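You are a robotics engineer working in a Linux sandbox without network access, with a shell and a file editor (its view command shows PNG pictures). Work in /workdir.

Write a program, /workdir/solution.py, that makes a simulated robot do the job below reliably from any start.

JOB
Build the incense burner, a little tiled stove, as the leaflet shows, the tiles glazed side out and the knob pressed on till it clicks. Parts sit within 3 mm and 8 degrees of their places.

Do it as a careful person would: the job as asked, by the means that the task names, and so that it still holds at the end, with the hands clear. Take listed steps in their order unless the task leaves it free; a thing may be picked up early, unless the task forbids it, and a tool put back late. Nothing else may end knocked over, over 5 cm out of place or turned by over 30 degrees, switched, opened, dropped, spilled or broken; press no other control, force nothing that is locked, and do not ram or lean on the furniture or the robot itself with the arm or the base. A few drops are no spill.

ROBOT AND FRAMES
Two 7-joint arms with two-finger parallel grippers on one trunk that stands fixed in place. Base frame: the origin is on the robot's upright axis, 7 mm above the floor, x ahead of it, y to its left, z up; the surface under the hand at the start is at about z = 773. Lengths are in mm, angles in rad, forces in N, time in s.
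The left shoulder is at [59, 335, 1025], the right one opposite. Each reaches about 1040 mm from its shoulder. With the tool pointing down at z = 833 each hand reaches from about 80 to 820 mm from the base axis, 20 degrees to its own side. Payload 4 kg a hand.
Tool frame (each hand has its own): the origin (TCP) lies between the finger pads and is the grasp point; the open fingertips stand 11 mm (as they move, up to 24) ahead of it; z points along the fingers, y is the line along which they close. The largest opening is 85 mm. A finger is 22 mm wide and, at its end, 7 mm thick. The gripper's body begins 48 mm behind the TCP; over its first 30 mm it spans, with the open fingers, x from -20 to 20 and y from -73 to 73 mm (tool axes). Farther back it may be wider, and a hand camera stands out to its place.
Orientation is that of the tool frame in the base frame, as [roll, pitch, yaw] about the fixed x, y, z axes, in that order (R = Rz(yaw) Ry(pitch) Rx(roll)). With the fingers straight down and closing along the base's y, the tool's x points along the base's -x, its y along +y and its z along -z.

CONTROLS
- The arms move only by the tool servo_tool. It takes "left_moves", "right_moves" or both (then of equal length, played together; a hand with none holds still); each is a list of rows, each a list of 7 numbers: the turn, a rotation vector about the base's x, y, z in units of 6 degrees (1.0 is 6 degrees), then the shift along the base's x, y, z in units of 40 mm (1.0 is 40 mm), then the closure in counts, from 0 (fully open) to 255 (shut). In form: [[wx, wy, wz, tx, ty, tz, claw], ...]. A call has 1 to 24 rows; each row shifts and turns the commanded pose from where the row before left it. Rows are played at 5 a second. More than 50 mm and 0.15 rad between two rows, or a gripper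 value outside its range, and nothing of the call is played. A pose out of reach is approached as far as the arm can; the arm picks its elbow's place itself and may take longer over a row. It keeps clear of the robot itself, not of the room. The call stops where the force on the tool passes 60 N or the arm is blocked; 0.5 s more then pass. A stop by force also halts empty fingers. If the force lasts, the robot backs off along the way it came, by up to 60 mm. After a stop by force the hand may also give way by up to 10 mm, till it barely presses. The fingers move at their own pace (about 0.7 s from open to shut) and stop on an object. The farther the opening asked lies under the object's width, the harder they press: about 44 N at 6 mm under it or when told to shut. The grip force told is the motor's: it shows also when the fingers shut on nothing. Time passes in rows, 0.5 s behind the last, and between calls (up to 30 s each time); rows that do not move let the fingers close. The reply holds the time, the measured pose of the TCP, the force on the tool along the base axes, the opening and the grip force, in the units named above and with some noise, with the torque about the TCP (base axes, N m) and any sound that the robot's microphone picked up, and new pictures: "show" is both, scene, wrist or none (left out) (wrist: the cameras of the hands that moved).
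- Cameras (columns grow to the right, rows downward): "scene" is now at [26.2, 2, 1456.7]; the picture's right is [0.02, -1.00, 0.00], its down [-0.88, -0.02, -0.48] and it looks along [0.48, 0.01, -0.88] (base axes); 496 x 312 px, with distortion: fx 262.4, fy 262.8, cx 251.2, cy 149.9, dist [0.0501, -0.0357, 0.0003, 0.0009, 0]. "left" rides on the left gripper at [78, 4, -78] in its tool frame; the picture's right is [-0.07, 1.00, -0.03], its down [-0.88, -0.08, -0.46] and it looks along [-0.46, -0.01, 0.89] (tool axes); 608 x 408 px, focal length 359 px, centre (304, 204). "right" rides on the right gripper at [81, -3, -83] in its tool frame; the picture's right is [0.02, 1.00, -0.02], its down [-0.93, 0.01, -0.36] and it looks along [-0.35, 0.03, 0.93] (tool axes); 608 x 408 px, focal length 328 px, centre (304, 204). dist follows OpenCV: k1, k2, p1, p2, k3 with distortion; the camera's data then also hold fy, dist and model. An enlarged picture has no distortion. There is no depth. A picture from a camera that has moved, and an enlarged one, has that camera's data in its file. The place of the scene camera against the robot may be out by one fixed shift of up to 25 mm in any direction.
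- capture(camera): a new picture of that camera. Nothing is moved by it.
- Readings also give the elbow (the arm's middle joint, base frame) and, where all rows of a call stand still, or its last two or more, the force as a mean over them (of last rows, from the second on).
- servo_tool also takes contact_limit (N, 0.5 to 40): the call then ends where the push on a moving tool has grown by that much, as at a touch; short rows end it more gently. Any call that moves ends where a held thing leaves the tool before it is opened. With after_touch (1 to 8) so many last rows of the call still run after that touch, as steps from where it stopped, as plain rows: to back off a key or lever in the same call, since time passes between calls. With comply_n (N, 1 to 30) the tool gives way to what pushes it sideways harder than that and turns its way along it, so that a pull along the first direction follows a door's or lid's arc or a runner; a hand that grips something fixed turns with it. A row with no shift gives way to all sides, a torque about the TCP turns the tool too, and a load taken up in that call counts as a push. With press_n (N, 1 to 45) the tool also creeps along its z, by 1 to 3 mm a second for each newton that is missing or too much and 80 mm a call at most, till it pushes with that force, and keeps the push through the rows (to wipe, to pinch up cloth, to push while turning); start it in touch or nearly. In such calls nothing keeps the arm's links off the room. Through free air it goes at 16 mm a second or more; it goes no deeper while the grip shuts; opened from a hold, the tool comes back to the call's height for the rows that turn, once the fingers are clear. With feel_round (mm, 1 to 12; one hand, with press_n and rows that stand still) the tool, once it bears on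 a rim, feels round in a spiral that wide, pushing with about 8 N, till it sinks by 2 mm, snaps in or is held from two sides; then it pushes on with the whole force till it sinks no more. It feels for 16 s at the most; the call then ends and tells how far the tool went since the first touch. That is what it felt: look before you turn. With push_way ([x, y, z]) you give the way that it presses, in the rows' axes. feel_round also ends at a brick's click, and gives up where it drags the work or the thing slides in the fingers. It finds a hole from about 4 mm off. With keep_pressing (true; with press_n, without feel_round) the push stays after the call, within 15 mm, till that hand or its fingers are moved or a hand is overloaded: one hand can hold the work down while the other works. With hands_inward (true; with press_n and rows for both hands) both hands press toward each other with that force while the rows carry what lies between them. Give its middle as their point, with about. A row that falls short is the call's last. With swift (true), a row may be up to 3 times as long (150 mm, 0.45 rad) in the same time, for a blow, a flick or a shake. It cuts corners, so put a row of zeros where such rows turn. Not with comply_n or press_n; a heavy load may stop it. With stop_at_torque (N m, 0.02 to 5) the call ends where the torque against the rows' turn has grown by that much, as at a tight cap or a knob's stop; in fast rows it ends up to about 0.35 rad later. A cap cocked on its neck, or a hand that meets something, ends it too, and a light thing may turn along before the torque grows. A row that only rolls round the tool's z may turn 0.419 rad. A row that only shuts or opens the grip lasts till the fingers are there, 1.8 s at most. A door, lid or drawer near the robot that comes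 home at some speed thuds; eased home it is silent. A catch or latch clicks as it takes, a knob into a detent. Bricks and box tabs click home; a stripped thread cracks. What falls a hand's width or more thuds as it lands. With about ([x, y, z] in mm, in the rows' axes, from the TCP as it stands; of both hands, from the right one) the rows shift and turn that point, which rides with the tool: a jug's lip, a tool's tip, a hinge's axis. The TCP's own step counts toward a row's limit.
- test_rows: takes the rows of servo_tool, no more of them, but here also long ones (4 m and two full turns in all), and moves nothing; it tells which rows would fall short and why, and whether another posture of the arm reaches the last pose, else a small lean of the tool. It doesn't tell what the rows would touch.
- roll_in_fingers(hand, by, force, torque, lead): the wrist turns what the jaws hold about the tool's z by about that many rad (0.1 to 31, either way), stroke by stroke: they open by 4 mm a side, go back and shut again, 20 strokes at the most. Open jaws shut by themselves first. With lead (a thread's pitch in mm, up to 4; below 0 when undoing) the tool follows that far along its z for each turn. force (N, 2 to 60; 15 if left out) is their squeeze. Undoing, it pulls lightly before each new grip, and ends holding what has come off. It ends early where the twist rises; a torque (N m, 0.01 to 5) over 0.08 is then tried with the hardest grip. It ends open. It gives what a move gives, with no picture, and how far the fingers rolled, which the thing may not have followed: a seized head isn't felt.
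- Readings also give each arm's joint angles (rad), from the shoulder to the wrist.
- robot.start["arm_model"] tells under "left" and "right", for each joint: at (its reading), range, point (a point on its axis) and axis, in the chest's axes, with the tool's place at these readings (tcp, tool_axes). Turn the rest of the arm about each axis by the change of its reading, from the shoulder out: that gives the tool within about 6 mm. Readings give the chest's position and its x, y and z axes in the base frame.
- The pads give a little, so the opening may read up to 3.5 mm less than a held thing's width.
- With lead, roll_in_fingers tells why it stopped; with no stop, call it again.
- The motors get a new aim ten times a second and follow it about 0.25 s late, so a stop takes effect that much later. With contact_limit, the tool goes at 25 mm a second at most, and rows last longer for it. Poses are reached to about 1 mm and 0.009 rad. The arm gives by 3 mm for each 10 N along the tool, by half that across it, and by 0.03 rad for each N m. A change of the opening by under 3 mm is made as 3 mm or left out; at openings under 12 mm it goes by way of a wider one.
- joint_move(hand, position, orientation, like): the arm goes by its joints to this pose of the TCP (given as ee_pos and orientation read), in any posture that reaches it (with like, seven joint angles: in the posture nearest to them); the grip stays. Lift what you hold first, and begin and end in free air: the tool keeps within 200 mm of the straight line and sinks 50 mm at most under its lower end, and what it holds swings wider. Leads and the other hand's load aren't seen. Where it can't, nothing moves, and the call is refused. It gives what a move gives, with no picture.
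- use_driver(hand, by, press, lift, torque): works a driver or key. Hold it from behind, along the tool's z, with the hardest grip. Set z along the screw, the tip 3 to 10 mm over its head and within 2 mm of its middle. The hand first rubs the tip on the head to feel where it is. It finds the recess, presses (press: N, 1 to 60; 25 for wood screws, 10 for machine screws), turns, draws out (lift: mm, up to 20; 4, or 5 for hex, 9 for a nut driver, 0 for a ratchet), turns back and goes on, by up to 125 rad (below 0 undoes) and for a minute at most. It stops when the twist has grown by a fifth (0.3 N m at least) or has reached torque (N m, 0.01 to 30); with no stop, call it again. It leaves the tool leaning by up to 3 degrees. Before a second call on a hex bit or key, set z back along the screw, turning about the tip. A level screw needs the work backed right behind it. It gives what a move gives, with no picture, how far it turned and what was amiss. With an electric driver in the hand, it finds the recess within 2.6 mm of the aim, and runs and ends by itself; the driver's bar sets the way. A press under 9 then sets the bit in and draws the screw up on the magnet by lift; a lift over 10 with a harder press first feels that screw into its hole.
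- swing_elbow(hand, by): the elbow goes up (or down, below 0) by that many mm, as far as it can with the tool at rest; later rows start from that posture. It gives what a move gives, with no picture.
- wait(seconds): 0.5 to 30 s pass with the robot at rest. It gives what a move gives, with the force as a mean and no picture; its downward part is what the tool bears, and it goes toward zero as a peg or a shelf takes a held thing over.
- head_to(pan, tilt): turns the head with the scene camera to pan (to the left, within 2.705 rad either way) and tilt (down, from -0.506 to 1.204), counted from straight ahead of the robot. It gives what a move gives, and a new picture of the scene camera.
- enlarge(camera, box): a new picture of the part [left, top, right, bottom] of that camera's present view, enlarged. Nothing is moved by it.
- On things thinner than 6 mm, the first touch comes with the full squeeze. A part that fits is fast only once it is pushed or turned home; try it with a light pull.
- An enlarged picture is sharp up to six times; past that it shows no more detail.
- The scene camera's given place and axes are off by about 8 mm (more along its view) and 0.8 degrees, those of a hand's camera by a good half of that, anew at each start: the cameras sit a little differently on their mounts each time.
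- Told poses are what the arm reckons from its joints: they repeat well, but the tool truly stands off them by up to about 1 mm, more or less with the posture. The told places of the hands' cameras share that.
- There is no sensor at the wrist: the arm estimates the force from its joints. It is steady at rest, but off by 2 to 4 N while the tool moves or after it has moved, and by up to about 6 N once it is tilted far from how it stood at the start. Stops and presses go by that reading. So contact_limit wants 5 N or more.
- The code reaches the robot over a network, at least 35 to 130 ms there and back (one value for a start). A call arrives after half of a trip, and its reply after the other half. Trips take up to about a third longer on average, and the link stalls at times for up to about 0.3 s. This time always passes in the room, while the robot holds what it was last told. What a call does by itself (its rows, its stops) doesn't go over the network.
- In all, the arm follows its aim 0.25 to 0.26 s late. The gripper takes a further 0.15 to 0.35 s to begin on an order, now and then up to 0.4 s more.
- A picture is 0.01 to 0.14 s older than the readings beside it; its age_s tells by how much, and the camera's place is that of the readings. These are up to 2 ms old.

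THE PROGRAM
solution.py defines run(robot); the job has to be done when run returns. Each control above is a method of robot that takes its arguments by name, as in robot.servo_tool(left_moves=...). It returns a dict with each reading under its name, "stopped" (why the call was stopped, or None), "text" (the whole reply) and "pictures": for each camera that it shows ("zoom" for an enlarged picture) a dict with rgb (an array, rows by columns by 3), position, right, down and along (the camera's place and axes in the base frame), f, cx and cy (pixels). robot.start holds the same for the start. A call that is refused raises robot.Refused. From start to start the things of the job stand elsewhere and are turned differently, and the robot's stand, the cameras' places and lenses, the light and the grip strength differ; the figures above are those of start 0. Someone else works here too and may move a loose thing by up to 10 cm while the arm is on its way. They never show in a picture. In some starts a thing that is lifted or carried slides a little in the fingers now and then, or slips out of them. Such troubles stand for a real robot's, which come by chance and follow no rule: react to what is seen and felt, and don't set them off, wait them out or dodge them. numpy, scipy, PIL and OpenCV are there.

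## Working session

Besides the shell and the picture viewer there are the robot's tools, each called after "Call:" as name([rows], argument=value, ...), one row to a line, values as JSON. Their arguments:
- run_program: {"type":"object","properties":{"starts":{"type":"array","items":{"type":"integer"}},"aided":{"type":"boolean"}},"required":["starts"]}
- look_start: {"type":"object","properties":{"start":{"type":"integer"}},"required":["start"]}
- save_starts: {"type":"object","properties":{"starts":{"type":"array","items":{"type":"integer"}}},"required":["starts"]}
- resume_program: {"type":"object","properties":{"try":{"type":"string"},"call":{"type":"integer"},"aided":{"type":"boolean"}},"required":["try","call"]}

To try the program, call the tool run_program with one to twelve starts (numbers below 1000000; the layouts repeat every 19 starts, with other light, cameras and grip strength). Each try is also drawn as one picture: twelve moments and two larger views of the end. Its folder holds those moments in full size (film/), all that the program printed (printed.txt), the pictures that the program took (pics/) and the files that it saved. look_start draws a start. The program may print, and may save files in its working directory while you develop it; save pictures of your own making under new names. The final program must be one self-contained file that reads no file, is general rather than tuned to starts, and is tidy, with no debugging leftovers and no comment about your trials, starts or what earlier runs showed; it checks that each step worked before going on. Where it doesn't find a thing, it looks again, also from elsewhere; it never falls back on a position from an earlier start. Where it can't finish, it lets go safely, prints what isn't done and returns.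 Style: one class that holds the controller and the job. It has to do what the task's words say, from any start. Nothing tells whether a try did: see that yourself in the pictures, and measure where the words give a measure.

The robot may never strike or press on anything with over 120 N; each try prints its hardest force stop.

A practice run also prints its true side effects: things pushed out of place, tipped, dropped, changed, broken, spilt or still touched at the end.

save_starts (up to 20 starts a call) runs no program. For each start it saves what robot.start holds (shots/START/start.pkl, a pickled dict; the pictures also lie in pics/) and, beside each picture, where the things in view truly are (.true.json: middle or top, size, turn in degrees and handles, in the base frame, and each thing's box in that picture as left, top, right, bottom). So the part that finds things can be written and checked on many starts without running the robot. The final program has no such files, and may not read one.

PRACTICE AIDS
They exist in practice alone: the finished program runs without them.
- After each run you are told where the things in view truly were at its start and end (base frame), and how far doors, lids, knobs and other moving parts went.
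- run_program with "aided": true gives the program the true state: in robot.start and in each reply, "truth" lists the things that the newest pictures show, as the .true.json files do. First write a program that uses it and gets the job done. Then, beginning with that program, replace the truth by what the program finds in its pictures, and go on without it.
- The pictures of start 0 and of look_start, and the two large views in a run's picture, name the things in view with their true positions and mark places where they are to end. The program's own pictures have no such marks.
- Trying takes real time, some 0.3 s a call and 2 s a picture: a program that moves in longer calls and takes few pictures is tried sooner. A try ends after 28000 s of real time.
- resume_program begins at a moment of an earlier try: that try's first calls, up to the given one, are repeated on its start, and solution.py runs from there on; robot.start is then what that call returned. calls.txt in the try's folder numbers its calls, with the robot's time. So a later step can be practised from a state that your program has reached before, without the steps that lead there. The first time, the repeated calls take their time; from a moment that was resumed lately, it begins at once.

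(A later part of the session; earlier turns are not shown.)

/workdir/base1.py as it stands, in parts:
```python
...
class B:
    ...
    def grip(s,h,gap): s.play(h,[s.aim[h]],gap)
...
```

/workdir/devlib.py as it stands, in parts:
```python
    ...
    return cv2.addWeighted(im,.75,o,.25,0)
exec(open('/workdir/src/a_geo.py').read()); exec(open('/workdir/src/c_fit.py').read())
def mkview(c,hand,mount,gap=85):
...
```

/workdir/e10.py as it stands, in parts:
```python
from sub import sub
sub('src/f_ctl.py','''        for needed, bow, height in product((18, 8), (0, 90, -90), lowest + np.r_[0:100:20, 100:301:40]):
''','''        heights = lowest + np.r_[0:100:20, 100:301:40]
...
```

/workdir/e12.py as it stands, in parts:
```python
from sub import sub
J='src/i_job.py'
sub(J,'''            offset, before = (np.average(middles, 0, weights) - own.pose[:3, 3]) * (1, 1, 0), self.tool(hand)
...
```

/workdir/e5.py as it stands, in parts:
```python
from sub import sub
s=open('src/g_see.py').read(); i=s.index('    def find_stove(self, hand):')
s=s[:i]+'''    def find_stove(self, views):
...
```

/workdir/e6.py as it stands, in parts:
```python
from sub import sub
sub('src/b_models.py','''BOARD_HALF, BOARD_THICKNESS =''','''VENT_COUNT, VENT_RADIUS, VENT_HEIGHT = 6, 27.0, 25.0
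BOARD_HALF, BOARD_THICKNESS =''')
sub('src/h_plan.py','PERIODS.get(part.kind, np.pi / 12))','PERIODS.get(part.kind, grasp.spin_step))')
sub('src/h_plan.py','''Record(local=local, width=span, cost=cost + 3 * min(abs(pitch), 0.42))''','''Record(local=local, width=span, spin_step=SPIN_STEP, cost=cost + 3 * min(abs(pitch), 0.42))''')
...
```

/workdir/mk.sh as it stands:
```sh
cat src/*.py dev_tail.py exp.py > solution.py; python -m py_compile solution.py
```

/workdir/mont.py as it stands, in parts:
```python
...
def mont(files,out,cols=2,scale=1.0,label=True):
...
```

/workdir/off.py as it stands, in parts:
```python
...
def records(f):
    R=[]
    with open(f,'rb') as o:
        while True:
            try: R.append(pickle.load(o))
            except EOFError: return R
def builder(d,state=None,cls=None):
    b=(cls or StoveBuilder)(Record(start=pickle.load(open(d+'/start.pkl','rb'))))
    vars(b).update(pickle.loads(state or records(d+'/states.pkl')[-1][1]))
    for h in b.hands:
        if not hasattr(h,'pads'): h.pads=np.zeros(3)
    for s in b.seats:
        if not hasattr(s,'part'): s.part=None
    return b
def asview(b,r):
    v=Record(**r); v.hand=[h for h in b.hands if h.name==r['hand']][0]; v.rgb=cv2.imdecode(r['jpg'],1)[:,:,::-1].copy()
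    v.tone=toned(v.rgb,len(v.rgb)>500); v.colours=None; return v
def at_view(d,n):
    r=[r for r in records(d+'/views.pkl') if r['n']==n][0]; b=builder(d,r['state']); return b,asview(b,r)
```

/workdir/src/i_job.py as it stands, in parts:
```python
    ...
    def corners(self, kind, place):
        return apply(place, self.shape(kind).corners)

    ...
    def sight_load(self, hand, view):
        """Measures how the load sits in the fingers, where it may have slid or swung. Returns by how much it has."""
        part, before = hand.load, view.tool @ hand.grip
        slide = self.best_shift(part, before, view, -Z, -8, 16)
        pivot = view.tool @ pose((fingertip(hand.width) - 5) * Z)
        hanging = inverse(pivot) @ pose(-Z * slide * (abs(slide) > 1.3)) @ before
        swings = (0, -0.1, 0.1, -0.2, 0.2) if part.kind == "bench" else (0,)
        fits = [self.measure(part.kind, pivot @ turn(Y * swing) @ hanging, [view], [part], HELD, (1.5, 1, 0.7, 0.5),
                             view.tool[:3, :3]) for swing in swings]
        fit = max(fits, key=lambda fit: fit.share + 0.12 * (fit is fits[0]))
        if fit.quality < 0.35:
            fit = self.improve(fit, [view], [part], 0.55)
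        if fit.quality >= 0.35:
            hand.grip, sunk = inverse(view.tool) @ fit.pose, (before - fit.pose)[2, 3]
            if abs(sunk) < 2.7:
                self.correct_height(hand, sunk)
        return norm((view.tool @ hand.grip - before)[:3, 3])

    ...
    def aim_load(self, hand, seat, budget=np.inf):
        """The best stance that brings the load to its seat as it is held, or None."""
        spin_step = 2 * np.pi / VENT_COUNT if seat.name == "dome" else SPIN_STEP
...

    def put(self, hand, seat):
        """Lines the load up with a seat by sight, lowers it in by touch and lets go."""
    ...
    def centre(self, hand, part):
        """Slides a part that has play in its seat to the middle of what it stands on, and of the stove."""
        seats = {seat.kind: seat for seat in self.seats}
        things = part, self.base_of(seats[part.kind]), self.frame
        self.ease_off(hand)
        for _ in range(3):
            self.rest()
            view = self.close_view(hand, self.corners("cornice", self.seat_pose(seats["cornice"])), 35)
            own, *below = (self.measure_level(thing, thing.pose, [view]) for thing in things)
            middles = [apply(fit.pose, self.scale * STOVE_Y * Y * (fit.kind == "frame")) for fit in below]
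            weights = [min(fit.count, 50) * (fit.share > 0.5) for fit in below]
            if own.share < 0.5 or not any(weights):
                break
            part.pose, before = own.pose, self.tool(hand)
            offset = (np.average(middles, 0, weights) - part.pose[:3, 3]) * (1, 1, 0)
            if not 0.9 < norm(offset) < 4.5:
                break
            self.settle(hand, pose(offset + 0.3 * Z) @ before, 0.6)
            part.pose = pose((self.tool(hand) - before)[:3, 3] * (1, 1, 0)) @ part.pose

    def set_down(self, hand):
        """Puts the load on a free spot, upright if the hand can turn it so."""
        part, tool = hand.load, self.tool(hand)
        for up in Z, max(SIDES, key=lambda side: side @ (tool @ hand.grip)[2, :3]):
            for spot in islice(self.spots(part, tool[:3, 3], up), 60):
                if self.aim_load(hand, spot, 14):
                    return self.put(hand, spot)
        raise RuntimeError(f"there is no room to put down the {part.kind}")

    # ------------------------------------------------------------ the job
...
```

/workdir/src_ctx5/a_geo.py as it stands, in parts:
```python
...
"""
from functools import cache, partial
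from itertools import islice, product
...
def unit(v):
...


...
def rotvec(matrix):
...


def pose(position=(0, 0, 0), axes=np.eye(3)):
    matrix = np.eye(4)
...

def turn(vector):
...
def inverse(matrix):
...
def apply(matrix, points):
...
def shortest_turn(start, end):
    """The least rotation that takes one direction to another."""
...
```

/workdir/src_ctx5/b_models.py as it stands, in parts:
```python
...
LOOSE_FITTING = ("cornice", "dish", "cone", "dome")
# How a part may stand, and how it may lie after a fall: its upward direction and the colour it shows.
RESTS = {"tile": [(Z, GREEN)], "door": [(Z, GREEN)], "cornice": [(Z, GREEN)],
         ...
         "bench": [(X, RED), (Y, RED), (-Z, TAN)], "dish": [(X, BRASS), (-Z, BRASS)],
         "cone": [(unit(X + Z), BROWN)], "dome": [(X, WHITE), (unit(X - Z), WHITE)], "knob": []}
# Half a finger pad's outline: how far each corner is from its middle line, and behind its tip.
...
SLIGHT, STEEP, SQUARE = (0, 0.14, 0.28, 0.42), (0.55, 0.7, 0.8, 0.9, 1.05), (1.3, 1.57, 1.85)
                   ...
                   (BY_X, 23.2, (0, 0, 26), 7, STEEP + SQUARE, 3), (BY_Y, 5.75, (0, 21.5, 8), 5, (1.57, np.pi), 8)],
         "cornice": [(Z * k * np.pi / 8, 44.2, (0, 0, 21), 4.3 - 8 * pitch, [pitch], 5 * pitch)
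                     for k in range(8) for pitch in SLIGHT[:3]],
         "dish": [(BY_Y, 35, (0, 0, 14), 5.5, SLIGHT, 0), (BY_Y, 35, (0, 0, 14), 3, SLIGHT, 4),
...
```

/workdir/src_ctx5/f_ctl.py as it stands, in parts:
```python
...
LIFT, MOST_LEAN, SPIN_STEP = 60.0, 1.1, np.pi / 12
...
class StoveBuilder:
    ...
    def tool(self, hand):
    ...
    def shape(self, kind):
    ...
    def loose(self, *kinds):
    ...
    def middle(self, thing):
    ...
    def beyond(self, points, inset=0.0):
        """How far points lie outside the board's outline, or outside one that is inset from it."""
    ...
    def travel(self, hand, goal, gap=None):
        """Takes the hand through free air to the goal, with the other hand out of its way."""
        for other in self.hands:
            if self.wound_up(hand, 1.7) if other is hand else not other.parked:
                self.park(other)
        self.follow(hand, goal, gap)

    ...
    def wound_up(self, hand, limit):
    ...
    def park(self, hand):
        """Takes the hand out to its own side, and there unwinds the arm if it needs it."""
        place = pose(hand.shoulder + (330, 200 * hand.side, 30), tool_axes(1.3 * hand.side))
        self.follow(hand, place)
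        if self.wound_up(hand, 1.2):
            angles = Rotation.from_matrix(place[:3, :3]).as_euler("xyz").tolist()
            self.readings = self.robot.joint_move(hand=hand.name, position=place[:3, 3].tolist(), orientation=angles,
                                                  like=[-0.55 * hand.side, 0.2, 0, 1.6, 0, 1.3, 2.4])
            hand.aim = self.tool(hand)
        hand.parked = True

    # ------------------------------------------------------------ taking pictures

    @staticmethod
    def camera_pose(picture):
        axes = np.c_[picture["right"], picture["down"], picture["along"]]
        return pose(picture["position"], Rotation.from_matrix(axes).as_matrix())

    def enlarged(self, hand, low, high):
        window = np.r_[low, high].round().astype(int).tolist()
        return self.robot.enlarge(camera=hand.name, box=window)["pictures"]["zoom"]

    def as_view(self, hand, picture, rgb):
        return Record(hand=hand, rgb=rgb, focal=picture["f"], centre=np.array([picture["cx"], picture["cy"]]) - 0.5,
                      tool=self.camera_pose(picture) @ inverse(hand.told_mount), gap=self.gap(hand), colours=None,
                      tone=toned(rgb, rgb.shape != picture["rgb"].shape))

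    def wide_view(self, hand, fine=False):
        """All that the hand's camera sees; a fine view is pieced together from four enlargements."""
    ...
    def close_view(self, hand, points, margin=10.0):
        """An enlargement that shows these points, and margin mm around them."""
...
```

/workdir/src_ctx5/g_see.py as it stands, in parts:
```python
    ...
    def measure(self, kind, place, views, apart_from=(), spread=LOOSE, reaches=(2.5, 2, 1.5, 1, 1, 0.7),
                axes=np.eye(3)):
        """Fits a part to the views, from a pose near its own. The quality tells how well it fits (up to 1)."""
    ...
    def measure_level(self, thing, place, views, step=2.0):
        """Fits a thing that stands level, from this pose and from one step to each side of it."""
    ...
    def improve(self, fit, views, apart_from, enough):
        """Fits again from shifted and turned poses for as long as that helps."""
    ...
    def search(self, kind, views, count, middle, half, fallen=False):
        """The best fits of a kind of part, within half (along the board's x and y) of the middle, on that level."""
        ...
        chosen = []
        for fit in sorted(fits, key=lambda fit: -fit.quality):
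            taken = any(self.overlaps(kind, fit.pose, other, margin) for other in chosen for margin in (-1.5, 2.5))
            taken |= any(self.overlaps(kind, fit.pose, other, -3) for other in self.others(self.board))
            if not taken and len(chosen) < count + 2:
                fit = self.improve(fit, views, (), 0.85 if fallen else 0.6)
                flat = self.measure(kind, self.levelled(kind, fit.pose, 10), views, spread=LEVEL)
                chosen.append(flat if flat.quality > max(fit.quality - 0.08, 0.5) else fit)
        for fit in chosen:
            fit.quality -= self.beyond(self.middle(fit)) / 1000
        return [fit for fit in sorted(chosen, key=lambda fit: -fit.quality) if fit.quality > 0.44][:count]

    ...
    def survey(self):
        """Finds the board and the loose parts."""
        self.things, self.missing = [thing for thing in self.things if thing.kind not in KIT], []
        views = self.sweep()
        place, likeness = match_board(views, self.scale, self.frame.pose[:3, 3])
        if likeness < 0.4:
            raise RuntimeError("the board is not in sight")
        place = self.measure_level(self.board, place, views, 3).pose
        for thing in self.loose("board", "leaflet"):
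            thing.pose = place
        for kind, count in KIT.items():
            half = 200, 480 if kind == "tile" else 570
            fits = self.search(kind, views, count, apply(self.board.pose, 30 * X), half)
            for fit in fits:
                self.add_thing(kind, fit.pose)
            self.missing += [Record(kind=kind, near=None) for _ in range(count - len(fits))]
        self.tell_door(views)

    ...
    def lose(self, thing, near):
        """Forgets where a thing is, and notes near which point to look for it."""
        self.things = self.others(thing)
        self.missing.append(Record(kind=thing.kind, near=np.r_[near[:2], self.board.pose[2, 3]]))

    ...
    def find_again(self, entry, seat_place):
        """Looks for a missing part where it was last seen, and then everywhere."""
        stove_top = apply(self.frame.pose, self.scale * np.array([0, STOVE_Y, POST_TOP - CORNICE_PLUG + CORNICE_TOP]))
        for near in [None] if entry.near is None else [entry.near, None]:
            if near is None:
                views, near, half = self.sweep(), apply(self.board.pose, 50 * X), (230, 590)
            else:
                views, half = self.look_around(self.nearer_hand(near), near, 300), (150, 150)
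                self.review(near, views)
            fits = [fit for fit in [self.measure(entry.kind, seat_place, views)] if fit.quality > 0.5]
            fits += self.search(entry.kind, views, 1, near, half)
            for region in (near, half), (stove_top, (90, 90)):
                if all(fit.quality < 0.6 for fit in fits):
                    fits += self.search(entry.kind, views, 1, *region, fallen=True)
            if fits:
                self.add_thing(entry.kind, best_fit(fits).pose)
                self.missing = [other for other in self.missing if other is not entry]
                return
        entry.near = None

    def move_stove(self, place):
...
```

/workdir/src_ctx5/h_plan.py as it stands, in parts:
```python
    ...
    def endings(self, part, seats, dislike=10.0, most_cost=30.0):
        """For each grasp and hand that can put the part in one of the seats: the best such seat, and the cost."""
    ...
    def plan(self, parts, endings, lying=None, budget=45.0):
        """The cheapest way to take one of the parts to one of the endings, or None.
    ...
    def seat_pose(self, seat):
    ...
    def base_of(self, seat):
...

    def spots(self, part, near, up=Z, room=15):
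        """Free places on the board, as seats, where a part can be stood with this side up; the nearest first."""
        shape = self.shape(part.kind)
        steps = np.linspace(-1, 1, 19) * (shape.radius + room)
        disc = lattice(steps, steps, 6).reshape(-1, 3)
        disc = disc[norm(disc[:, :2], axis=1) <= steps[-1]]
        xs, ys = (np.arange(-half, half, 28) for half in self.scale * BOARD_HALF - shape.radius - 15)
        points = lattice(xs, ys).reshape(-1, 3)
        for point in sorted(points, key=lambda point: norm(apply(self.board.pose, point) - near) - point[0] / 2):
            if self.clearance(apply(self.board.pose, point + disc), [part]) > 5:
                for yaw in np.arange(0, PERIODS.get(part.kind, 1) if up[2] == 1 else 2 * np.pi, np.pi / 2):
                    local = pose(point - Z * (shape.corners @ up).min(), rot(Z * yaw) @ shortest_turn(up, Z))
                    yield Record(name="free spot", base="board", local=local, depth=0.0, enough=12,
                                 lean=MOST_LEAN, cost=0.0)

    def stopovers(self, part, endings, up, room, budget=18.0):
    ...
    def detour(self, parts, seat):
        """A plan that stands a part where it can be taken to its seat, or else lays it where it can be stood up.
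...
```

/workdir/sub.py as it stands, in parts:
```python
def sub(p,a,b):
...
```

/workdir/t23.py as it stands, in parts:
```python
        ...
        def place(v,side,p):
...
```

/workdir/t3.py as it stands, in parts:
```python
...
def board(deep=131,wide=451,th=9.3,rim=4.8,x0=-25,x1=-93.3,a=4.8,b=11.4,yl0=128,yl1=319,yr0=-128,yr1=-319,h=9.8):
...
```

```bash
cd /workdir && cat > solution.py <<'E'
import numpy as np
def run(robot):
    r=robot.start
    def show(t,r): print(t,np.round(r['left_joint angles'],2).tolist(),r['left_elbow'])
    like=np.array([-0.55,0.2,0,1.6,0,1.3,2.4])
    p,o=list(r['left_ee_pos']),list(r['left_orientation'])
    def jm(l,p=p):
        nonlocal r
        try:
            r=robot.joint_move(hand='left',position=list(p),orientation=o,like=list(map(float,l))); show('ok',r); return True
        except robot.Refused as e: print('refused',np.round(l,1).tolist(),e)
    for l in np.linspace(r['left_joint angles'],like,6)[1:]: jm(l)
E
```

```text
(no output)
```

Call:
resume_program(try="022_start103", call=376)

```text
start 103: the program ran to its end; ended at 633 s after 5 calls; force stops 0; side effects: kachel cornice is still touched; picture: runs/025_start103/film.png
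truly, at the start (base frame, mm): model stove frame middle [351.0, 112.0, 842.0], turned 4.0 degrees; model bench middle [358.0, 461.0, 811.0], turned 68.0 degrees; model bench middle [465.0, -322.0, 802.0], turned -1.0 degrees; stove tile middle [355.0, 286.0, 814.0], turned 106.0 degrees; stove tile middle [353.0, -10.0, 814.0], turned 94.0 degrees; stove tile middle [357.0, -74.0, 814.0], turned 93.0 degrees; stove tile middle [362.0, -138.0, 814.0], turned 94.0 degrees; stove cornice middle [431.0, 344.0, 806.0], turned -171.0 degrees; incense cone middle [463.0, -84.0, 806.0], turned -98.0 degrees; stove dome middle [510.0, -181.0, 822.0], turned 154.0 degrees; dome knob middle [327.0, -130.0, 802.0], turned 147.0 degrees; stove leaflet middle [590.0, 127.0, 919.0], turned -86.0 degrees; rechargeable battery middle [560.0, -123.0, 793.0], turned 129.0 degrees; stove work board middle [366.0, 142.0, 796.0], turned -86.0 degrees; rechargeable battery middle [644.0, -206.0, 793.0], turned 124.0 degrees; candle snuffer middle [580.0, -332.0, 802.0], turned -88.0 degrees
truly, at the end (base frame, mm): model stove frame middle [349.0, 112.0, 842.0], turned 4.0 degrees; stove cornice middle [387.0, 534.0, 1028.0], turned 146.0 degrees; raclette cheese slice middle [368.0, -567.0, 802.0], turned 105.0 degrees; raclette cheese slice middle [374.0, -636.0, 802.0], turned 100.0 degrees; snack board middle [374.0, -636.0, 792.0], turned 99.0 degrees; candle lighter trigger button middle [475.0, -411.0, 810.0], slid to -0.0 (shut 0.0, open 3.0); candle lighter middle [487.0, -413.0, 797.0], turned -102.0 degrees; raclette cheese slice middle [381.0, -706.0, 802.0], turned 95.0 degrees; raclette pan middle [610.0, -537.0, 795.0], turned -116.0 degrees; tax form pad middle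 [619.0, 530.0, 791.0], turned -90.0 degrees; raclette pan middle [558.0, -710.0, 795.0], turned -57.0 degrees
truly, parts that move: candle lighter trigger button slides from 0 (shut) to 3 (open) mm: -0 at the start, -0 to -0 on the way, -0 at the end
ok [-2.88, -0.4, -1.88, 1.59, -0.38, 1.44, 2.86] [220.1, 271.7, 1410.1]
refused [-2.0, -0.2, -1.1, 1.6, -0.2, 1.4, 2.7] it found no way there; nothing moved
refused [-1.5, -0.0, -0.8, 1.6, -0.1, 1.4, 2.6] it found no way there; nothing moved
refused [-1.0, 0.1, -0.4, 1.6, -0.1, 1.3, 2.5] it found no way there; nothing moved
refused [-0.6, 0.2, 0.0, 1.6, 0.0, 1.3, 2.4] it found no way there; nothing moved
```

```bash
cd /workdir && cat sub.py; sed -n 1,22p src/a_geo.py; cp -r src src_ctx6 && python - <<'E'
from sub import sub
sub('src/a_geo.py','from functools import','from contextlib import suppress\nfrom functools import')
sub('src/f_ctl.py','''            if self.wound_up(hand, 1.7) if other is hand else not other.parked:
                self.park(other)
''','''            if other is not hand and not other.parked:
                self.park(other)
        if self.wound_up(hand, 2.4 if hand.load else 1.5):
            self.park(hand)
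''')
sub('src/f_ctl.py','''unwinds the arm if it needs it."""''','''unwinds the arm if it needs it and there is a way."""''')
sub('src/f_ctl.py','''            self.readings = self.robot.joint_move(hand=hand.name, position=place[:3, 3].tolist(), orientation=angles,
                                                  like=[-0.55 * hand.side, 0.2, 0, 1.6, 0, 1.3, 2.4])
''','''            with suppress(self.robot.Refused):
                self.readings = self.robot.joint_move(hand=hand.name, position=place[:3, 3].tolist(), orientation=angles,
                                                      like=[-0.55 * hand.side, 0.2, 0, 1.6, 0, 1.3, 2.4])
''')
sub('src/b_models.py','''(Z * k * np.pi / 8, 44.2, (0, 0, 21), 4.3 - 8 * pitch, [pitch], 5 * pitch)
                     for k in range(8) for pitch in SLIGHT[:3]],''','''(Z * k * np.pi / 5, 43, (0, 0, 21), 4.3 - 8 * pitch, [pitch], 5 * pitch)
                     for k in range(5) for pitch in SLIGHT[:3]],  # by two of its collar's ten flats''')
sub('src/i_job.py','''        swings = (0, -0.1, 0.1, -0.2, 0.2) if part.kind == "bench" else (0,)
        fits = [self.measure(part.kind, pivot @ turn(Y * swing) @ hanging,''','''        swings = np.outer((0, -1, 1, -2, 2), SWINGS[part.kind]) if part.kind in SWINGS else [0 * Z]
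        fits = [self.measure(part.kind, pivot @ turn(swing) @ hanging,''')
sub('src/b_models.py','''# How a part may stand,''','''# The parts that may swing between the pads, and the step (in the tool's axes) in which that is looked for.
SWINGS = {"bench": 0.1 * Y, "cornice": 0.045 * Z}
# How a part may stand,''')
sub('src/i_job.py','''        seats = {seat.kind: seat for seat in self.seats}
        things = part, self.base_of(seats[part.kind]), self.frame
''','''        things = part, self.base_of(next(seat for seat in self.seats if seat.kind == part.kind)), self.frame
''')
sub('src/i_job.py','''            view = self.close_view(hand, self.corners("cornice", self.seat_pose(seats["cornice"])), 35)
            own, *below = (self.measure_level(thing, thing.pose, [view]) for thing in things)
''','''            views = [self.wide_view(hand, fine=True)]
            own, *below = (self.measure_level(thing, thing.pose, views, step) for thing, step in zip(things, (2, 2, 1)))
''')
sub('src/h_plan.py','''                    yield Record(name="free spot", base="board", local=local, depth=0.0, enough=12,
                                 lean=MOST_LEAN, cost=0.0)
''','''                    yield self.spot_at(local)
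''')
sub('src/h_plan.py','''    def spots(self, part''','''    @staticmethod
    def spot_at(local):
        """A place on the board as a seat."""
        return Record(name="free spot", base="board", local=local, depth=0.0, enough=12, lean=MOST_LEAN, cost=0.0)

    def spots(self, part''')
sub('src/h_plan.py','''Free places on the board, as seats, where''','''Free places on the board where''')
sub('src/i_job.py','''upright if the hand can turn it so."""''','''upright if the hand can turn it so, or else back where it was."""''')
sub('src/i_job.py','''        raise RuntimeError(f"there is no room to put down the {part.kind}")
''','''        return self.put(hand, self.spot_at(inverse(self.board.pose) @ part.pose))
''')
sub('src/g_see.py','''where it was last seen, and then everywhere."""''','''where it was last seen, and then everywhere, farther out each time."""''')
sub('src/g_see.py','''apply(self.board.pose, 50 * X), (230, 590)''','''apply(self.board.pose, 50 * X), np.add((230, 590), entry.farther)''')
sub('src/g_see.py','''        entry.near = None
''','''        entry.near, entry.farther = None, min(entry.farther + 80, 160)
''')
sub('src/g_see.py','''Record(kind=kind, near=None)''','''Record(kind=kind, near=None, farther=0)''')
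sub('src/g_see.py','''near=np.r_[near[:2], self.board.pose[2, 3]]))''','''near=np.r_[near[:2], self.board.pose[2, 3]], farther=0))''')
E
grep -n '.\{121,\}' src/*.py
cat > t63.py <<'E'
from off import *
np.set_printoptions(precision=2,suppress=True,linewidth=200)
d='runs/022_start83'
R=[r for r in records(d+'/views.pkl') if 92<=r['n']<102]
b=builder(d,R[0]['state']); V=[asview(b,r) for r in R]
e=b.missing[0]; e.farther=80; print(e); b.sweep=lambda: V
seat=[s for s in b.seats if s.kind=='dome'][0]
t=time.time(); b.find_again(e,b.seat_pose(seat)); p=b.things[-1]; print(p.kind,p.pose,time.time()-t,b.measure('dome',p.pose,V,[p]).quality, apply(inverse(b.board.pose),b.middle(p)))
mont(show(b,'dome',p.pose,V,3,200,[p]),'tmp/a.png',3)
pl=b.plan([p],b.endings(p,[seat]),budget=25) or b.detour([p],seat)
print('   ',pl.hand.name,pl.seat.name,'cost %.1f w%.1f'%(pl.cost,pl.grasp.width),pl.start.tool)
b,v=at_view('runs/022_start80',80); h=v.hand; g=h.grip.copy(); b.sight_load(h,v); print(np.degrees(rotvec(h.grip@inverse(g))))
print(b.aim_load(h,b.spot_at(inverse(b.board.pose)@h.load.pose)))
import resource; print(resource.getrusage(0).ru_maxrss/1e3)
E
python t63.py
```

```text
def sub(p,a,b):
    s=open(p).read(); assert s.count(a)>=1,(p,a); open(p,'w').write(s.replace(a,b))
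"""Builds the tiled incense burner with two arms, guided by the two hand cameras.

Every part has a small solid model. Colour finds the parts, fitting the models' edges to the
pictures measures them, and each part is lined up with its seat while both are in view.
Lengths are in mm, angles in rad, and poses are 4 x 4 matrices.
"""
from functools import cache, partial
from itertools import islice, product
from types import SimpleNamespace as Record

import cv2
import numpy as np
from scipy.ndimage import maximum_filter
from scipy.optimize import least_squares
from scipy.spatial import ConvexHull
from scipy.spatial.transform import Rotation

# ---------------------------------------------------------------- poses

X, Y, Z = np.eye(3)
norm = np.linalg.norm

src/f_ctl.py:227:                self.readings = self.robot.joint_move(hand=hand.name, position=place[:3, 3].tolist(), orientation=angles,
namespace(kind='dome', near=None, farther=80)
knob [[   0.      0.92    0.39  376.43]
 [  -0.      0.39   -0.92 -205.66]
 [  -1.     -0.      0.    792.3 ]
 [   0.      0.      0.      1.  ]] 116.46729063987732 0.009696390542741377 [-117.89 -371.03    7.41]Traceback (most recent call last):
  File "/workdir/t63.py", line 10, in <module>
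    pl=b.plan([p],b.endings(p,[seat]),budget=25) or b.detour([p],seat)
                                                    ~~~~~~~~^^^^^^^^^^
  File "<string>", line 1505, in detour
RuntimeError: no hand can take the knob as it lies
```

```bash
cd /workdir && sed -n 1,135p src/d_find.py
```

```text
# ---------------------------------------------------------------- finding things in pictures

# The number of directions into which edges are sorted.
WAYS = 8


def toned(rgb, seams=False):
    """The picture with its noise evened out, and with its four quarters matched where they meet."""
    tone = np.sqrt(rgb.astype(np.float32) / 255 + 0.02)
    if seams:
        row, column = len(tone) // 2, tone.shape[1] // 2
        for half in (tone[:row], tone[row:]):
            half[:, column:] *= np.median(half[:, column - 1] / half[:, column], axis=0)
        tone[row:] *= np.median(tone[row - 1] / tone[row], axis=0)
    return cv2.GaussianBlur(tone, (0, 0), 0.7)


def camera_from_base(view):
    return inverse(view.tool @ view.hand.mount)


def locate(view, points):
    """Picture coordinates of points that are given in the base frame."""
    return pixels(view, apply(camera_from_base(view), points))


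def lattice(xs, ys, z=0.0):
    return np.stack(np.broadcast_arrays(np.asarray(xs)[:, None], np.asarray(ys), z), axis=-1).astype(float)


def finger_screen(view, margin=1.0):
    return hand_model(round(view.gap)).fingers, inverse(view.hand.mount), margin


def match_frame(view, near, reach, yaws):
    """Finds the frame roughly by its bright base, dark hearth and green posts. Returns pose and likeness."""
    pairs = [((x, side * 49), (x, side * 66)) for x in (-88, -64, 20, 42, 64, 88) for side in (-1, 1)]
    pairs += [((end * 94, y), (end * 115, y)) for y in (-42, -25, 9, 45) for end in (-1, 1)]
    pairs += [((-x, y), (x, -40)) for x in (-40, -27, -14) for y in (-40, 48)]
    pairs = np.dstack([pairs, np.full((len(pairs), 2), BASE_TOP)])
    posts = lattice(POST_PITCH * np.array([-1, 0, 1]), STOVE_Y + POST_PITCH * np.array([-0.5, 0.5]), POST_TOP - 4)
    red, green, blue = cv2.split(2 * np.log(cv2.GaussianBlur(view.tone, (0, 0), 1.5)))
    greenness = green - np.maximum(red, blue)
    greenness -= np.percentile(greenness, 75)
    steps = np.arange(-reach, reach + 1, 5.0)
    spots = (near + lattice(steps, steps)).reshape(-1, 1, 1, 3)
    best = None, -1.0
    for yaw in yaws:
        where = locate(view, spots + apply(turn(Z * yaw), pairs))
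        step = np.clip(sample(blue, where) @ (1, -1) / 0.35, -1, 1) * in_picture(view, where).all(-1)
        tops = np.clip(sample(greenness, locate(view, spots + apply(turn(Z * yaw), posts))) / 0.15, 0, 1)
        likeness = 0.7 * step.mean(1) + 0.3 * tops.mean((1, 2))
        if likeness.max() > best[1]:
            best = pose(spots[likeness.argmax()].ravel(), rot(Z * yaw)), likeness.max()
    return best


def match_board(views, scale, near):
    """Finds the board roughly, near a point on its top, by where its grey ends."""
    inner = BOARD_HALF - 4.9
    pairs = [[(side * (inner[0] + out), y, 0) for out in (-4, 4)]
             for y in np.linspace(-430, 430, 14) for side in (-1, 1)]
    pairs += [[(x, end * (inner[1] + out), 0) for out in (-4, 4)]
              for x in np.linspace(-110, 110, 8) for end in (-1, 1)]
    field = near + lattice(np.arange(-360, 361, 2), np.arange(-700, 701, 2))
    shown, seen = np.sum([evidence(view, open_sight(view, []), field, GREY) for view in views], axis=0)
    grey = (shown / (seen + 0.01)).astype(np.float32).T
    spots = lattice(np.arange(-130, 131, 2), np.arange(-160, 161, 2)).reshape(-1, 1, 3)
    best = None, -1.0
    for yaw in np.radians(np.arange(-14, 14, 0.5)):
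        points = near - field[0, 0] + scale * apply(turn(Z * yaw), pairs)
        step = sum(sample(grey, (spots + pair)[..., :2] / 2) @ (1, -1) for pair in points) / len(pairs)
        if step.max() > best[1]:
            best = pose(near + spots[step.argmax()].ravel(), rot(Z * yaw)), step.max()
    return best


def ramp(values, zero, one):
    return np.clip((values - zero) / (one - zero), 0, 1)


def colour_maps(view, grey):
    """For every other pixel, how well (0 to 255) it fits each of the kit's colours; grey is the board's tone."""
    levels = 2 * np.log(view.tone[::2, ::2] / grey.astype(np.float32))
    burnt = ramp(view.rgb[::2, ::2].astype(np.float32), 232, 248)
    red, green, blue = cv2.split(levels + burnt * (levels.max(2, keepdims=True) - levels))
    warm, yellow = red - green, green - blue
    neutral = ramp(np.hypot(warm, 0.7 * yellow), 0.14, 0.07)
    maps = {GREY: neutral * ramp(green, 0.4, 0.2) * ramp(green, -0.8, -0.5),
            WHITE: neutral * ramp(green, 0.12, 0.32),
            GREEN: ramp(warm, -0.03, -0.11) * ramp(yellow, -0.06, 0.02),
            TAN: ramp(warm, 0.03, 0.1) * ramp(warm, 0.65, 0.5) * ramp(yellow, 0.03, 0.1) * ramp(yellow, 0.75, 0.55),
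            RED: ramp(warm - yellow, 0.3, 0.5),
            BRASS: ramp(yellow - 0.5 * warm + 0.3 * ramp(green, 0.3, 0.55), 0.35, 0.55) * ramp(warm, -0.1, -0.02),
            BROWN: ramp(green, -0.3, -0.55) * ramp(warm - yellow, -0.02, 0.05) * ramp(warm, 0.04, 0.1)
            * ramp(warm, 0.42, 0.3),
            DARK: ramp(np.hypot(warm, yellow), 0.24, 0.15) * ramp(yellow - warm, 0.25, 0.12) * ramp(green, -0.1, -0.3)}
    return np.dstack([(255 * maps[colour]).astype(np.uint8) for colour in sorted(maps)])


def edge_maps(view, reach):
    """For every other pixel and each of WAYS directions, how clear (0 to 255) an edge lies within reach pixels."""
    right, down = cv2.Sobel(view.tone, -1, 1, 0, scale=0.25), cv2.Sobel(view.tone, -1, 0, 1, scale=0.25)
    rr, rd, dd = (np.einsum("ijk,ijk->ij", a, b) for a, b in ((right, right), (right, down), (down, down)))
    slope, way = np.sqrt(rr + dd), np.arctan2(2 * rd, rr - dd)
    clarity = 255 * slope ** 2 / (slope ** 2 + 0.05 ** 2)
    disc = cv2.getStructuringElement(cv2.MORPH_ELLIPSE, (2 * reach + 1,) * 2)
    return np.dstack([cv2.dilate((clarity * ramp(np.cos(way - 2 * np.pi * k / WAYS), 0.6, 0.88)).astype(np.uint8), disc)
                      for k in range(WAYS)])[::2, ::2]


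def look_up(view, where, layers):
    """The values (0 to 1) of a view's colour and edge maps at these picture coordinates."""
    height, width = view.colours.shape[:2]
    column, row = np.moveaxis((where / 2).round().clip(0, (width - 1, height - 1)).astype(np.int16), -1, 0)
    return view.colours[row, column, layers] / np.float32(255)


def colour_matches(view, shape, to_camera, screens):
    """How well each visible point of a shape's surface shows its colour, from 0 to 1."""
    facing = (unit(inverse(to_camera)[:3, 3] - shape.skin) * shape.normal).sum(1)
    index = np.flatnonzero(facing > 0.15 + np.arange(len(facing)) * 0.618 % 1)
    index = index[unobstructed(view, shape, to_camera, shape.skin[index], screens)]
    return look_up(view, pixels(view, apply(to_camera, shape.skin[index])), shape.skin_colour[index])


def slide_scores(view, shape, to_camera, screens, way, offsets):
    """How well a shape's edges and their colours show (0 to 1) when it is shifted this way by each offset.

    Edges count by how far such a shift moves them in the picture.
    """
    scores = []
    for number, offset in enumerate(offsets):
```

```bash
cd /workdir && cat > t63.py <<'E'
from off import *
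import off
np.set_printoptions(precision=2,suppress=True,linewidth=200)
d='runs/022_start83'
for lo,hi in ((79,82),(92,102)):
    R=[r for r in records(d+'/views.pkl') if lo<=r['n']<hi]
    b=builder(d,R[0]['state']); V=[asview(b,r) for r in R]
    near=np.array([790,-260,b.board.pose[2,3]])
    m=b.measure
    def meas(*a,**k):
        f=m(*a,**k)
        if k.get('reaches')==(1.2, 1, 0.7, 0.7) and f.quality>.15: print('  %.2f s%.2f c%.2f n%d'%(f.quality,f.share,f.colour,f.count),b.middle(f),f.pose[:3,2],'%.0f'%b.beyond(b.middle(f)))
        return f
    b.measure=meas
    F=b.search('dome',V,1,near,(150,150),True)
    print([(f.quality,apply(inverse(b.board.pose),b.middle(f))) for f in F])
E
python t63.py
```

```text
  0.41 s0.48 c0.73 n531 [ 776.49 -225.4   801.6 ] [-1.    0.03 -0.02] 151
  0.27 s0.32 c0.71 n643 [ 778.45 -225.01  797.5 ] [-0.7  0.1 -0.7] 153
  0.38 s0.45 c0.71 n534 [ 776.69 -224.31  801.56] [-0.98  0.18  0.01] 151
  0.29 s0.34 c0.72 n634 [ 778.44 -225.62  797.46] [-0.7  -0.02 -0.72] 153
  0.26 s0.31 c0.68 n542 [ 788.84 -227.32  813.39] [ 0.18 -0.14  0.97] 163
  0.24 s0.29 c0.68 n539 [ 789.6  -226.32  813.01] [ 0.23 -0.02  0.97] 164
  0.25 s0.30 c0.69 n543 [ 789.6  -226.58  812.95] [ 0.22 -0.06  0.97] 164
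  0.20 s0.25 c0.67 n193 [ 930.29 -150.28  806.61] [0.18 0.98 0.  ] 307
  0.20 s0.25 c0.67 n210 [ 935.35 -152.88  801.98] [-0.04  1.    0.01] 312
[]
  0.34 s0.43 c0.63 n319 [ 782.14 -222.3   817.63] [-0.14  0.17  0.97] 157
  0.29 s0.35 c0.67 n300 [ 790.1  -226.95  798.1 ] [ 0.63 -0.31 -0.71] 164
  0.44 s0.55 c0.64 n410 [ 776.44 -224.3   802.  ] [-0.99  0.14  0.02] 151
  0.44 s0.55 c0.64 n409 [ 776.43 -224.9   801.59] [-1.    0.04 -0.02] 151
  0.26 s0.33 c0.63 n309 [ 785.73 -221.07  817.74] [0.05 0.23 0.97] 160
  0.28 s0.37 c0.59 n320 [ 788.41 -222.45  812.87] [0.09 0.21 0.97] 163
  0.24 s0.29 c0.71 n303 [ 793.55 -225.4   797.97] [ 0.7  -0.15 -0.7 ] 168
[]
```

```bash
cd /workdir && cat > t63.py <<'E'
from off import *
np.set_printoptions(precision=2,suppress=True,linewidth=200)
d='runs/022_start83'
R=[r for r in records(d+'/views.pkl') if 79<=r['n']<82]
b=builder(d,R[0]['state']); V=[asview(b,r) for r in R]
P=pose([776.5,-225,801.6],shortest_turn(Z,-X))@pose(-b.shape('dome').middle)
f=b.measure('dome',P,V); print(f.quality,f.share,b.middle(f),f.pose[:3,2])
g=b.improve(f,V,(),.85); print(g.quality,g.share,b.middle(g),g.pose[:3,2])
mont(show(b,'dome',f.pose,V,3,200)+show(b,'dome',g.pose,V,3,200),'tmp/a.png',3)
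E
python t63.py
```

```text
0.44405986383121465 0.5183616856166294 [ 776.5  -225.39  801.33] [-1.    0.03 -0.04]
0.6100311289924524 0.6953075243079144 [ 777.19 -225.17  799.67] [-0.96  0.06 -0.28]
```

View /workdir/tmp/a.png

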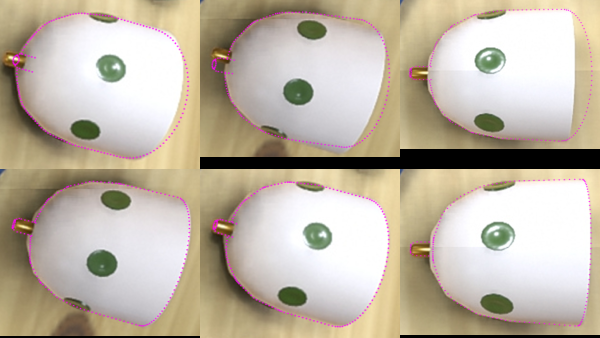

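```bash
cd /workdir && python - <<'E'
from sub import sub
sub('src/b_models.py','''         "cone": [(unit(X + Z), BROWN)], "dome": [(X, WHITE), (unit(X - Z), WHITE)], "knob": []}''','''         "cone": [(unit(X + Z), BROWN)], "dome": [(unit(X - dip * Z), WHITE) for dip in (0, 0.4, 1)], "knob": []}''')
sub('src/f_ctl.py','''            angles = Rotation.from_matrix(place[:3, :3]).as_euler("xyz").tolist()
''','''            position, angles = place[:3, 3].tolist(), Rotation.from_matrix(place[:3, :3]).as_euler("xyz").tolist()
''')
sub('src/f_ctl.py','position=place[:3, 3].tolist(), orientation','position=position, orientation')
E
cat > t63.py <<'E'
from off import *
np.set_printoptions(precision=2,suppress=True,linewidth=200)
d='runs/022_start83'
R=[r for r in records(d+'/views.pkl') if 92<=r['n']<102]
b=builder(d,R[0]['state']); V=[asview(b,r) for r in R]
e=b.missing[0]; e.farther=80; print(e); b.sweep=lambda: V
seat=[s for s in b.seats if s.kind=='dome'][0]
t=time.time(); b.find_again(e,b.seat_pose(seat)); p=b.things[-1]; print(p.kind,p.pose,time.time()-t,b.measure('dome',p.pose,V,[p]).quality, apply(inverse(b.board.pose),b.middle(p)))
pl=b.plan([p],b.endings(p,[seat]),budget=25) or b.detour([p],seat)
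print('   ',pl.hand.name,pl.seat.name,'cost %.1f w%.1f'%(pl.cost,pl.grasp.width),pl.start.tool,pl.seat.local)
b,v=at_view('runs/022_start80',80); h=v.hand; g=h.grip.copy(); b.sight_load(h,v); print(np.degrees(rotvec(h.grip@inverse(g))))
print(b.aim_load(h,b.spot_at(inverse(b.board.pose)@h.load.pose)).cost)
import resource; print(resource.getrusage(0).ru_maxrss/1e3)
E
python t63.py
```

```text
namespace(kind='dome', near=None, farther=80)
knob [[   0.      0.92    0.39  376.43]
 [  -0.      0.39   -0.92 -205.66]
 [  -1.     -0.      0.    792.3 ]
 [   0.      0.      0.      1.  ]] 139.3782377243042 0.009696390542741377 [-117.89 -371.03    7.41]Traceback (most recent call last):
  File "/workdir/t63.py", line 9, in <module>
    pl=b.plan([p],b.endings(p,[seat]),budget=25) or b.detour([p],seat)
                                                    ~~~~~~~~^^^^^^^^^^
  File "<string>", line 1505, in detour
RuntimeError: no hand can take the knob as it lies
```

```bash
cd /workdir && sed -n 150,212p src/d_find.py; cat > t64.py <<'E'
from off import *
np.set_printoptions(precision=2,suppress=True,linewidth=200)
d='runs/022_start83'
for lo,hi in ((79,82),(92,102)):
    R=[r for r in records(d+'/views.pkl') if lo<=r['n']<hi]
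    b=builder(d,R[0]['state']); V=[asview(b,r) for r in R]
    near=np.array([790,-260,b.board.pose[2,3]])
    m=b.measure
    def meas(*a,**k):
        f=m(*a,**k)
        if k.get('reaches')==(1.2, 1, 0.7, 0.7) and f.quality>.35: print('  %.2f s%.2f c%.2f n%d'%(f.quality,f.share,f.colour,f.count),b.middle(f),f.pose[:3,2],'%.0f'%b.beyond(b.middle(f)))
        return f
    b.measure=meas
    i=b.improve
    def imp(*a):
        f=i(*a); print(' imp %.2f'%f.quality,f.pose[:3,2]); return f
    b.improve=imp
    F=b.search('dome',V,1,near,(150,150),True)
    print([(f.quality,apply(inverse(b.board.pose),b.middle(f))) for f in F])
E
python t64.py
```

```text
    seen = [apply(place, solid) for solid in fingers.solids] + [apply(camera_from_base(view), s) for s in solids]
    for corners in seen:
        if corners[:, 2].max() > 20:
            hull = cv2.convexHull(pixels(view, corners).clip(-3e4, 3e4).astype(np.int32))
            cv2.fillConvexPoly(sight, hull, 0)
            cv2.polylines(sight, [hull], True, 0, 5)
    return sight


def evidence(view, sight, points, colours):
    """How well the points show the given colours, and whether they are in sight."""
    height, width = sight.shape
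    where = locate(view, points)
    seen = sight[where[..., 1].clip(0, height - 1).astype(int), where[..., 0].clip(0, width - 1).astype(int)]
    return look_up(view, where, colours) * seen, seen


def likeness(views, sights, shape, axes, spots, samples=36):
    """For the shape at each spot: how well its colours and its outline show (up to 1)."""
    sums = np.zeros((2, 2, len(spots)))
    for view, sight in zip(views, sights):
        to_camera = camera_from_base(view) @ pose(spots.mean(0), axes)
        eye = unit(inverse(to_camera)[:3, 3] - shape.middle)
        facing = np.cumsum((shape.normal @ eye).clip(0))
        skin = np.searchsorted(facing, (np.arange(samples) + 0.5) / samples * facing[-1])
        rim = np.flatnonzero((shape.one @ eye > 0) ^ (shape.two @ eye > 0))
        rim = rim[::len(rim) // (2 * samples) + 1]
        rim = rim[~hidden_by(shape, 1e3 * eye, shape.edge[rim])]
        ways = np.round(heading(edge_pixels(view, shape, to_camera, rim)[1].T) / np.pi * WAYS).astype(int) % WAYS
        probes = (shape.skin[skin], shape.skin_colour[skin]), (shape.edge[rim], ways - WAYS)
        for k, (points, marks) in enumerate(probes):
            sums[k] += np.sum(evidence(view, sight, spots[:, None] + points @ axes.T, marks), axis=2)
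    colour, outline = sums[:, 0] / (sums[:, 1] + samples / 4)
    return np.sqrt(colour) * outline


def sightings(views, sights, shape, rest, period, field):
    """Likely poses, as (likeness, pose), of a shape that lies in this way on a point of the field.

    The field holds a lattice of points, one cell apart, for each height that is tried, and how remote each point is.
    """
    up, colour = rest
    lying = shortest_turn(up, Z)
    key = shape.skin[(shape.skin_colour == colour) & (shape.normal @ up > 0.3)].mean(0)
    keys = field.points + Z * (key @ up - (shape.corners @ up).min())
    shown, seen = np.array([evidence(view, sight, keys, colour) for view, sight in zip(views, sights)]).swapaxes(0, 1)
    support = ((maximum_filter(shown, (1, 1, 3, 3)) * seen).sum(0) - 0.25 * min(len(views), 2)) / (seen.sum(0) + 0.01)
    rank = (support > 0.45) * (support + 1 / (1 + field.remoteness / 30))
    seeds = rank > np.sort(rank, axis=None)[-15000:][0]
    count, patches = cv2.connectedComponents(cv2.dilate(seeds.any(0).astype(np.uint8), None))
    yaws = np.arange(0, period, 1.8 * field.cell / shape.radius) if period else [0]
    results = []
    for patch in range(1, count):
        chosen = seeds & (patches == patch)
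        useful = [k for k in range(len(views)) if seen[k][chosen].any()]
        for yaw in yaws:
            axes = rot(Z * yaw) @ lying
            spots = keys[chosen] - axes @ key
            scores = likeness([views[k] for k in useful], [sights[k] for k in useful], shape, axes, spots)
            while scores.max() > 0.3:
                results.append((scores.max(), pose(spots[scores.argmax()], axes)))
                scores[norm(spots - spots[scores.argmax()], axis=1) < 0.7 * shape.radius] = 0
    return results
  0.60 s0.68 c0.77 n504 [ 777.82 -225.3   799.37] [-0.95  0.06 -0.31] 152
  0.60 s0.69 c0.77 n504 [ 777.85 -225.31  799.35] [-0.95  0.06 -0.31] 152
 imp 0.61 [-0.96  0.06 -0.29]
 imp 0.28 [ 0.07 -0.98 -0.17]
[(np.float64(0.4573081354646992), array([ 278.53, -393.07,   15.11]))]
  0.50 s0.61 c0.66 n383 [ 777.11 -224.84  799.71] [-0.94  0.05 -0.33] 152
  0.50 s0.61 c0.66 n383 [ 777.12 -224.84  799.71] [-0.94  0.05 -0.33] 152
  0.36 s0.45 c0.63 n378 [ 776.71 -224.2   799.56] [-0.92  0.13 -0.36] 151
 imp 0.51 [-0.95  0.06 -0.3 ]
[]
```

```bash
cd /workdir && python - <<'E'
from sub import sub
sub('src/g_see.py','''        for fit in chosen:
            fit.quality -= self.beyond(self.middle(fit)) / 1000
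''','''        for fit in chosen:  # off the board lie other things, and these are most easily taken for small parts
            fit.quality -= self.beyond(self.middle(fit)) / (80 * shape.radius if fallen else 1000)
''')
sub('src/g_see.py','near, 300), (150, 150)','near, 300), (190, 190)')
E
python t46.py 022_start83:79:dome; python t63.py
```

```text
022_start83:79:dome q0.59 [ 803.28 -226.76  808.33] [-0.96 -0.   -0.29] 16.8s
    right free spot cost 9.1 w53.2 [12.16  0.   24.38] [-0.87  0.   -0.5 ] 4.1s
namespace(kind='dome', near=None, farther=80)
knob [[   0.      0.92    0.39  376.43]
 [  -0.      0.39   -0.92 -205.66]
 [  -1.     -0.      0.    792.3 ]
 [   0.      0.      0.      1.  ]] 133.20343923568726 0.009696390542741377 [-117.89 -371.03    7.41]Traceback (most recent call last):
  File "/workdir/t63.py", line 9, in <module>
    pl=b.plan([p],b.endings(p,[seat]),budget=25) or b.detour([p],seat)
                                                    ~~~~~~~~^^^^^^^^^^
  File "<string>", line 1505, in detour
RuntimeError: no hand can take the knob as it lies
```

```bash
cd /workdir && cat > t63.py <<'E'
from off import *
np.set_printoptions(precision=2,suppress=True,linewidth=200)
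b,v=at_view('runs/022_start80',80); h=v.hand; g=h.grip.copy(); b.sight_load(h,v); print(np.degrees(rotvec(h.grip@inverse(g))))
print(b.aim_load(h,b.spot_at(inverse(b.board.pose)@h.load.pose)).cost)
# cornice plans with the new grasps
for d in sorted(glob.glob('runs/02[12]_*')+glob.glob('runs/015_*')):
    for n,s in records(d+'/states.pkl'):
        b=builder(d,s); nx=[s for s in b.seats if not getattr(s,'done',s.part)]
        if nx and nx[0].kind=='cornice' and b.loose('cornice'):
            p=b.loose('cornice'); 
            if not hasattr(nx[0],'lean'): break
            pl=b.plan(p,b.endings(p[0],[nx[0]]),budget=25); print(d[5:],pl and (pl.hand.name,round(pl.cost,1)),end='; '); break
E
python t63.py; sh mk.sh; grep -n '.\{121,\}' src/*.py
```

```text
[-0.08 -0.03 -5.11]
0.0025186601957365
015_start20 ('left', np.float64(0.0)); 015_start21 ('left', np.float64(0.0)); 015_start24 ('left', np.float64(0.0)); 015_start25 ('left', np.float64(0.0)); 015_start26 ('left', np.float64(0.0)); 015_start27 ('left', np.float64(0.0)); 021_start77 ('left', np.float64(0.0)); 021_start78 ('left', np.float64(0.0)); 021_start79 ('left', np.float64(0.0)); 021_start80 ('left', np.float64(0.0)); 021_start81 ('left', np.float64(0.0)); 021_start82 ('left', np.float64(0.0)); 022_start103 ('left', np.float64(0.0)); 022_start25 ('left', np.float64(0.0)); 022_start80 ('left', np.float64(0.0)); 022_start83 ('left', np.float64(0.0)); 022_start95 ('left', np.float64(0.0)); 022_start97 ('left', np.float64(0.0)); 
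```

```bash
cd /workdir && python - <<'E'
from sub import sub
sub('src/b_models.py','''# The parts that may swing between the pads, and the step (in the tool's axes) in which that is looked for.
SWINGS = {"bench": 0.1 * Y, "cornice": 0.045 * Z}
''','''# How parts may swing between the pads, in the tool's axes.
SWINGS = {"bench": np.outer((-0.2, -0.1, 0.1, 0.2), Y), "cornice": np.outer(np.arange(-0.15, 0.16, 0.02), Z)}
''')
sub('src/i_job.py','''        swings = np.outer((0, -1, 1, -2, 2), SWINGS[part.kind]) if part.kind in SWINGS else [0 * Z]
''','')
sub('src/i_job.py','''view.tool[:3, :3]) for swing in swings]''','''view.tool[:3, :3]) for swing in (0 * Z, *SWINGS.get(part.kind, ()))]''')
E
sed -i '/^# cornice plans/,$d' t63.py; python t63.py; sh mk.sh; grep -n '.\{121,\}' src/*.py; python -c "import solution"
```

```text
[ 0.08 -0.01 -4.17]
0.003625048187117391
```

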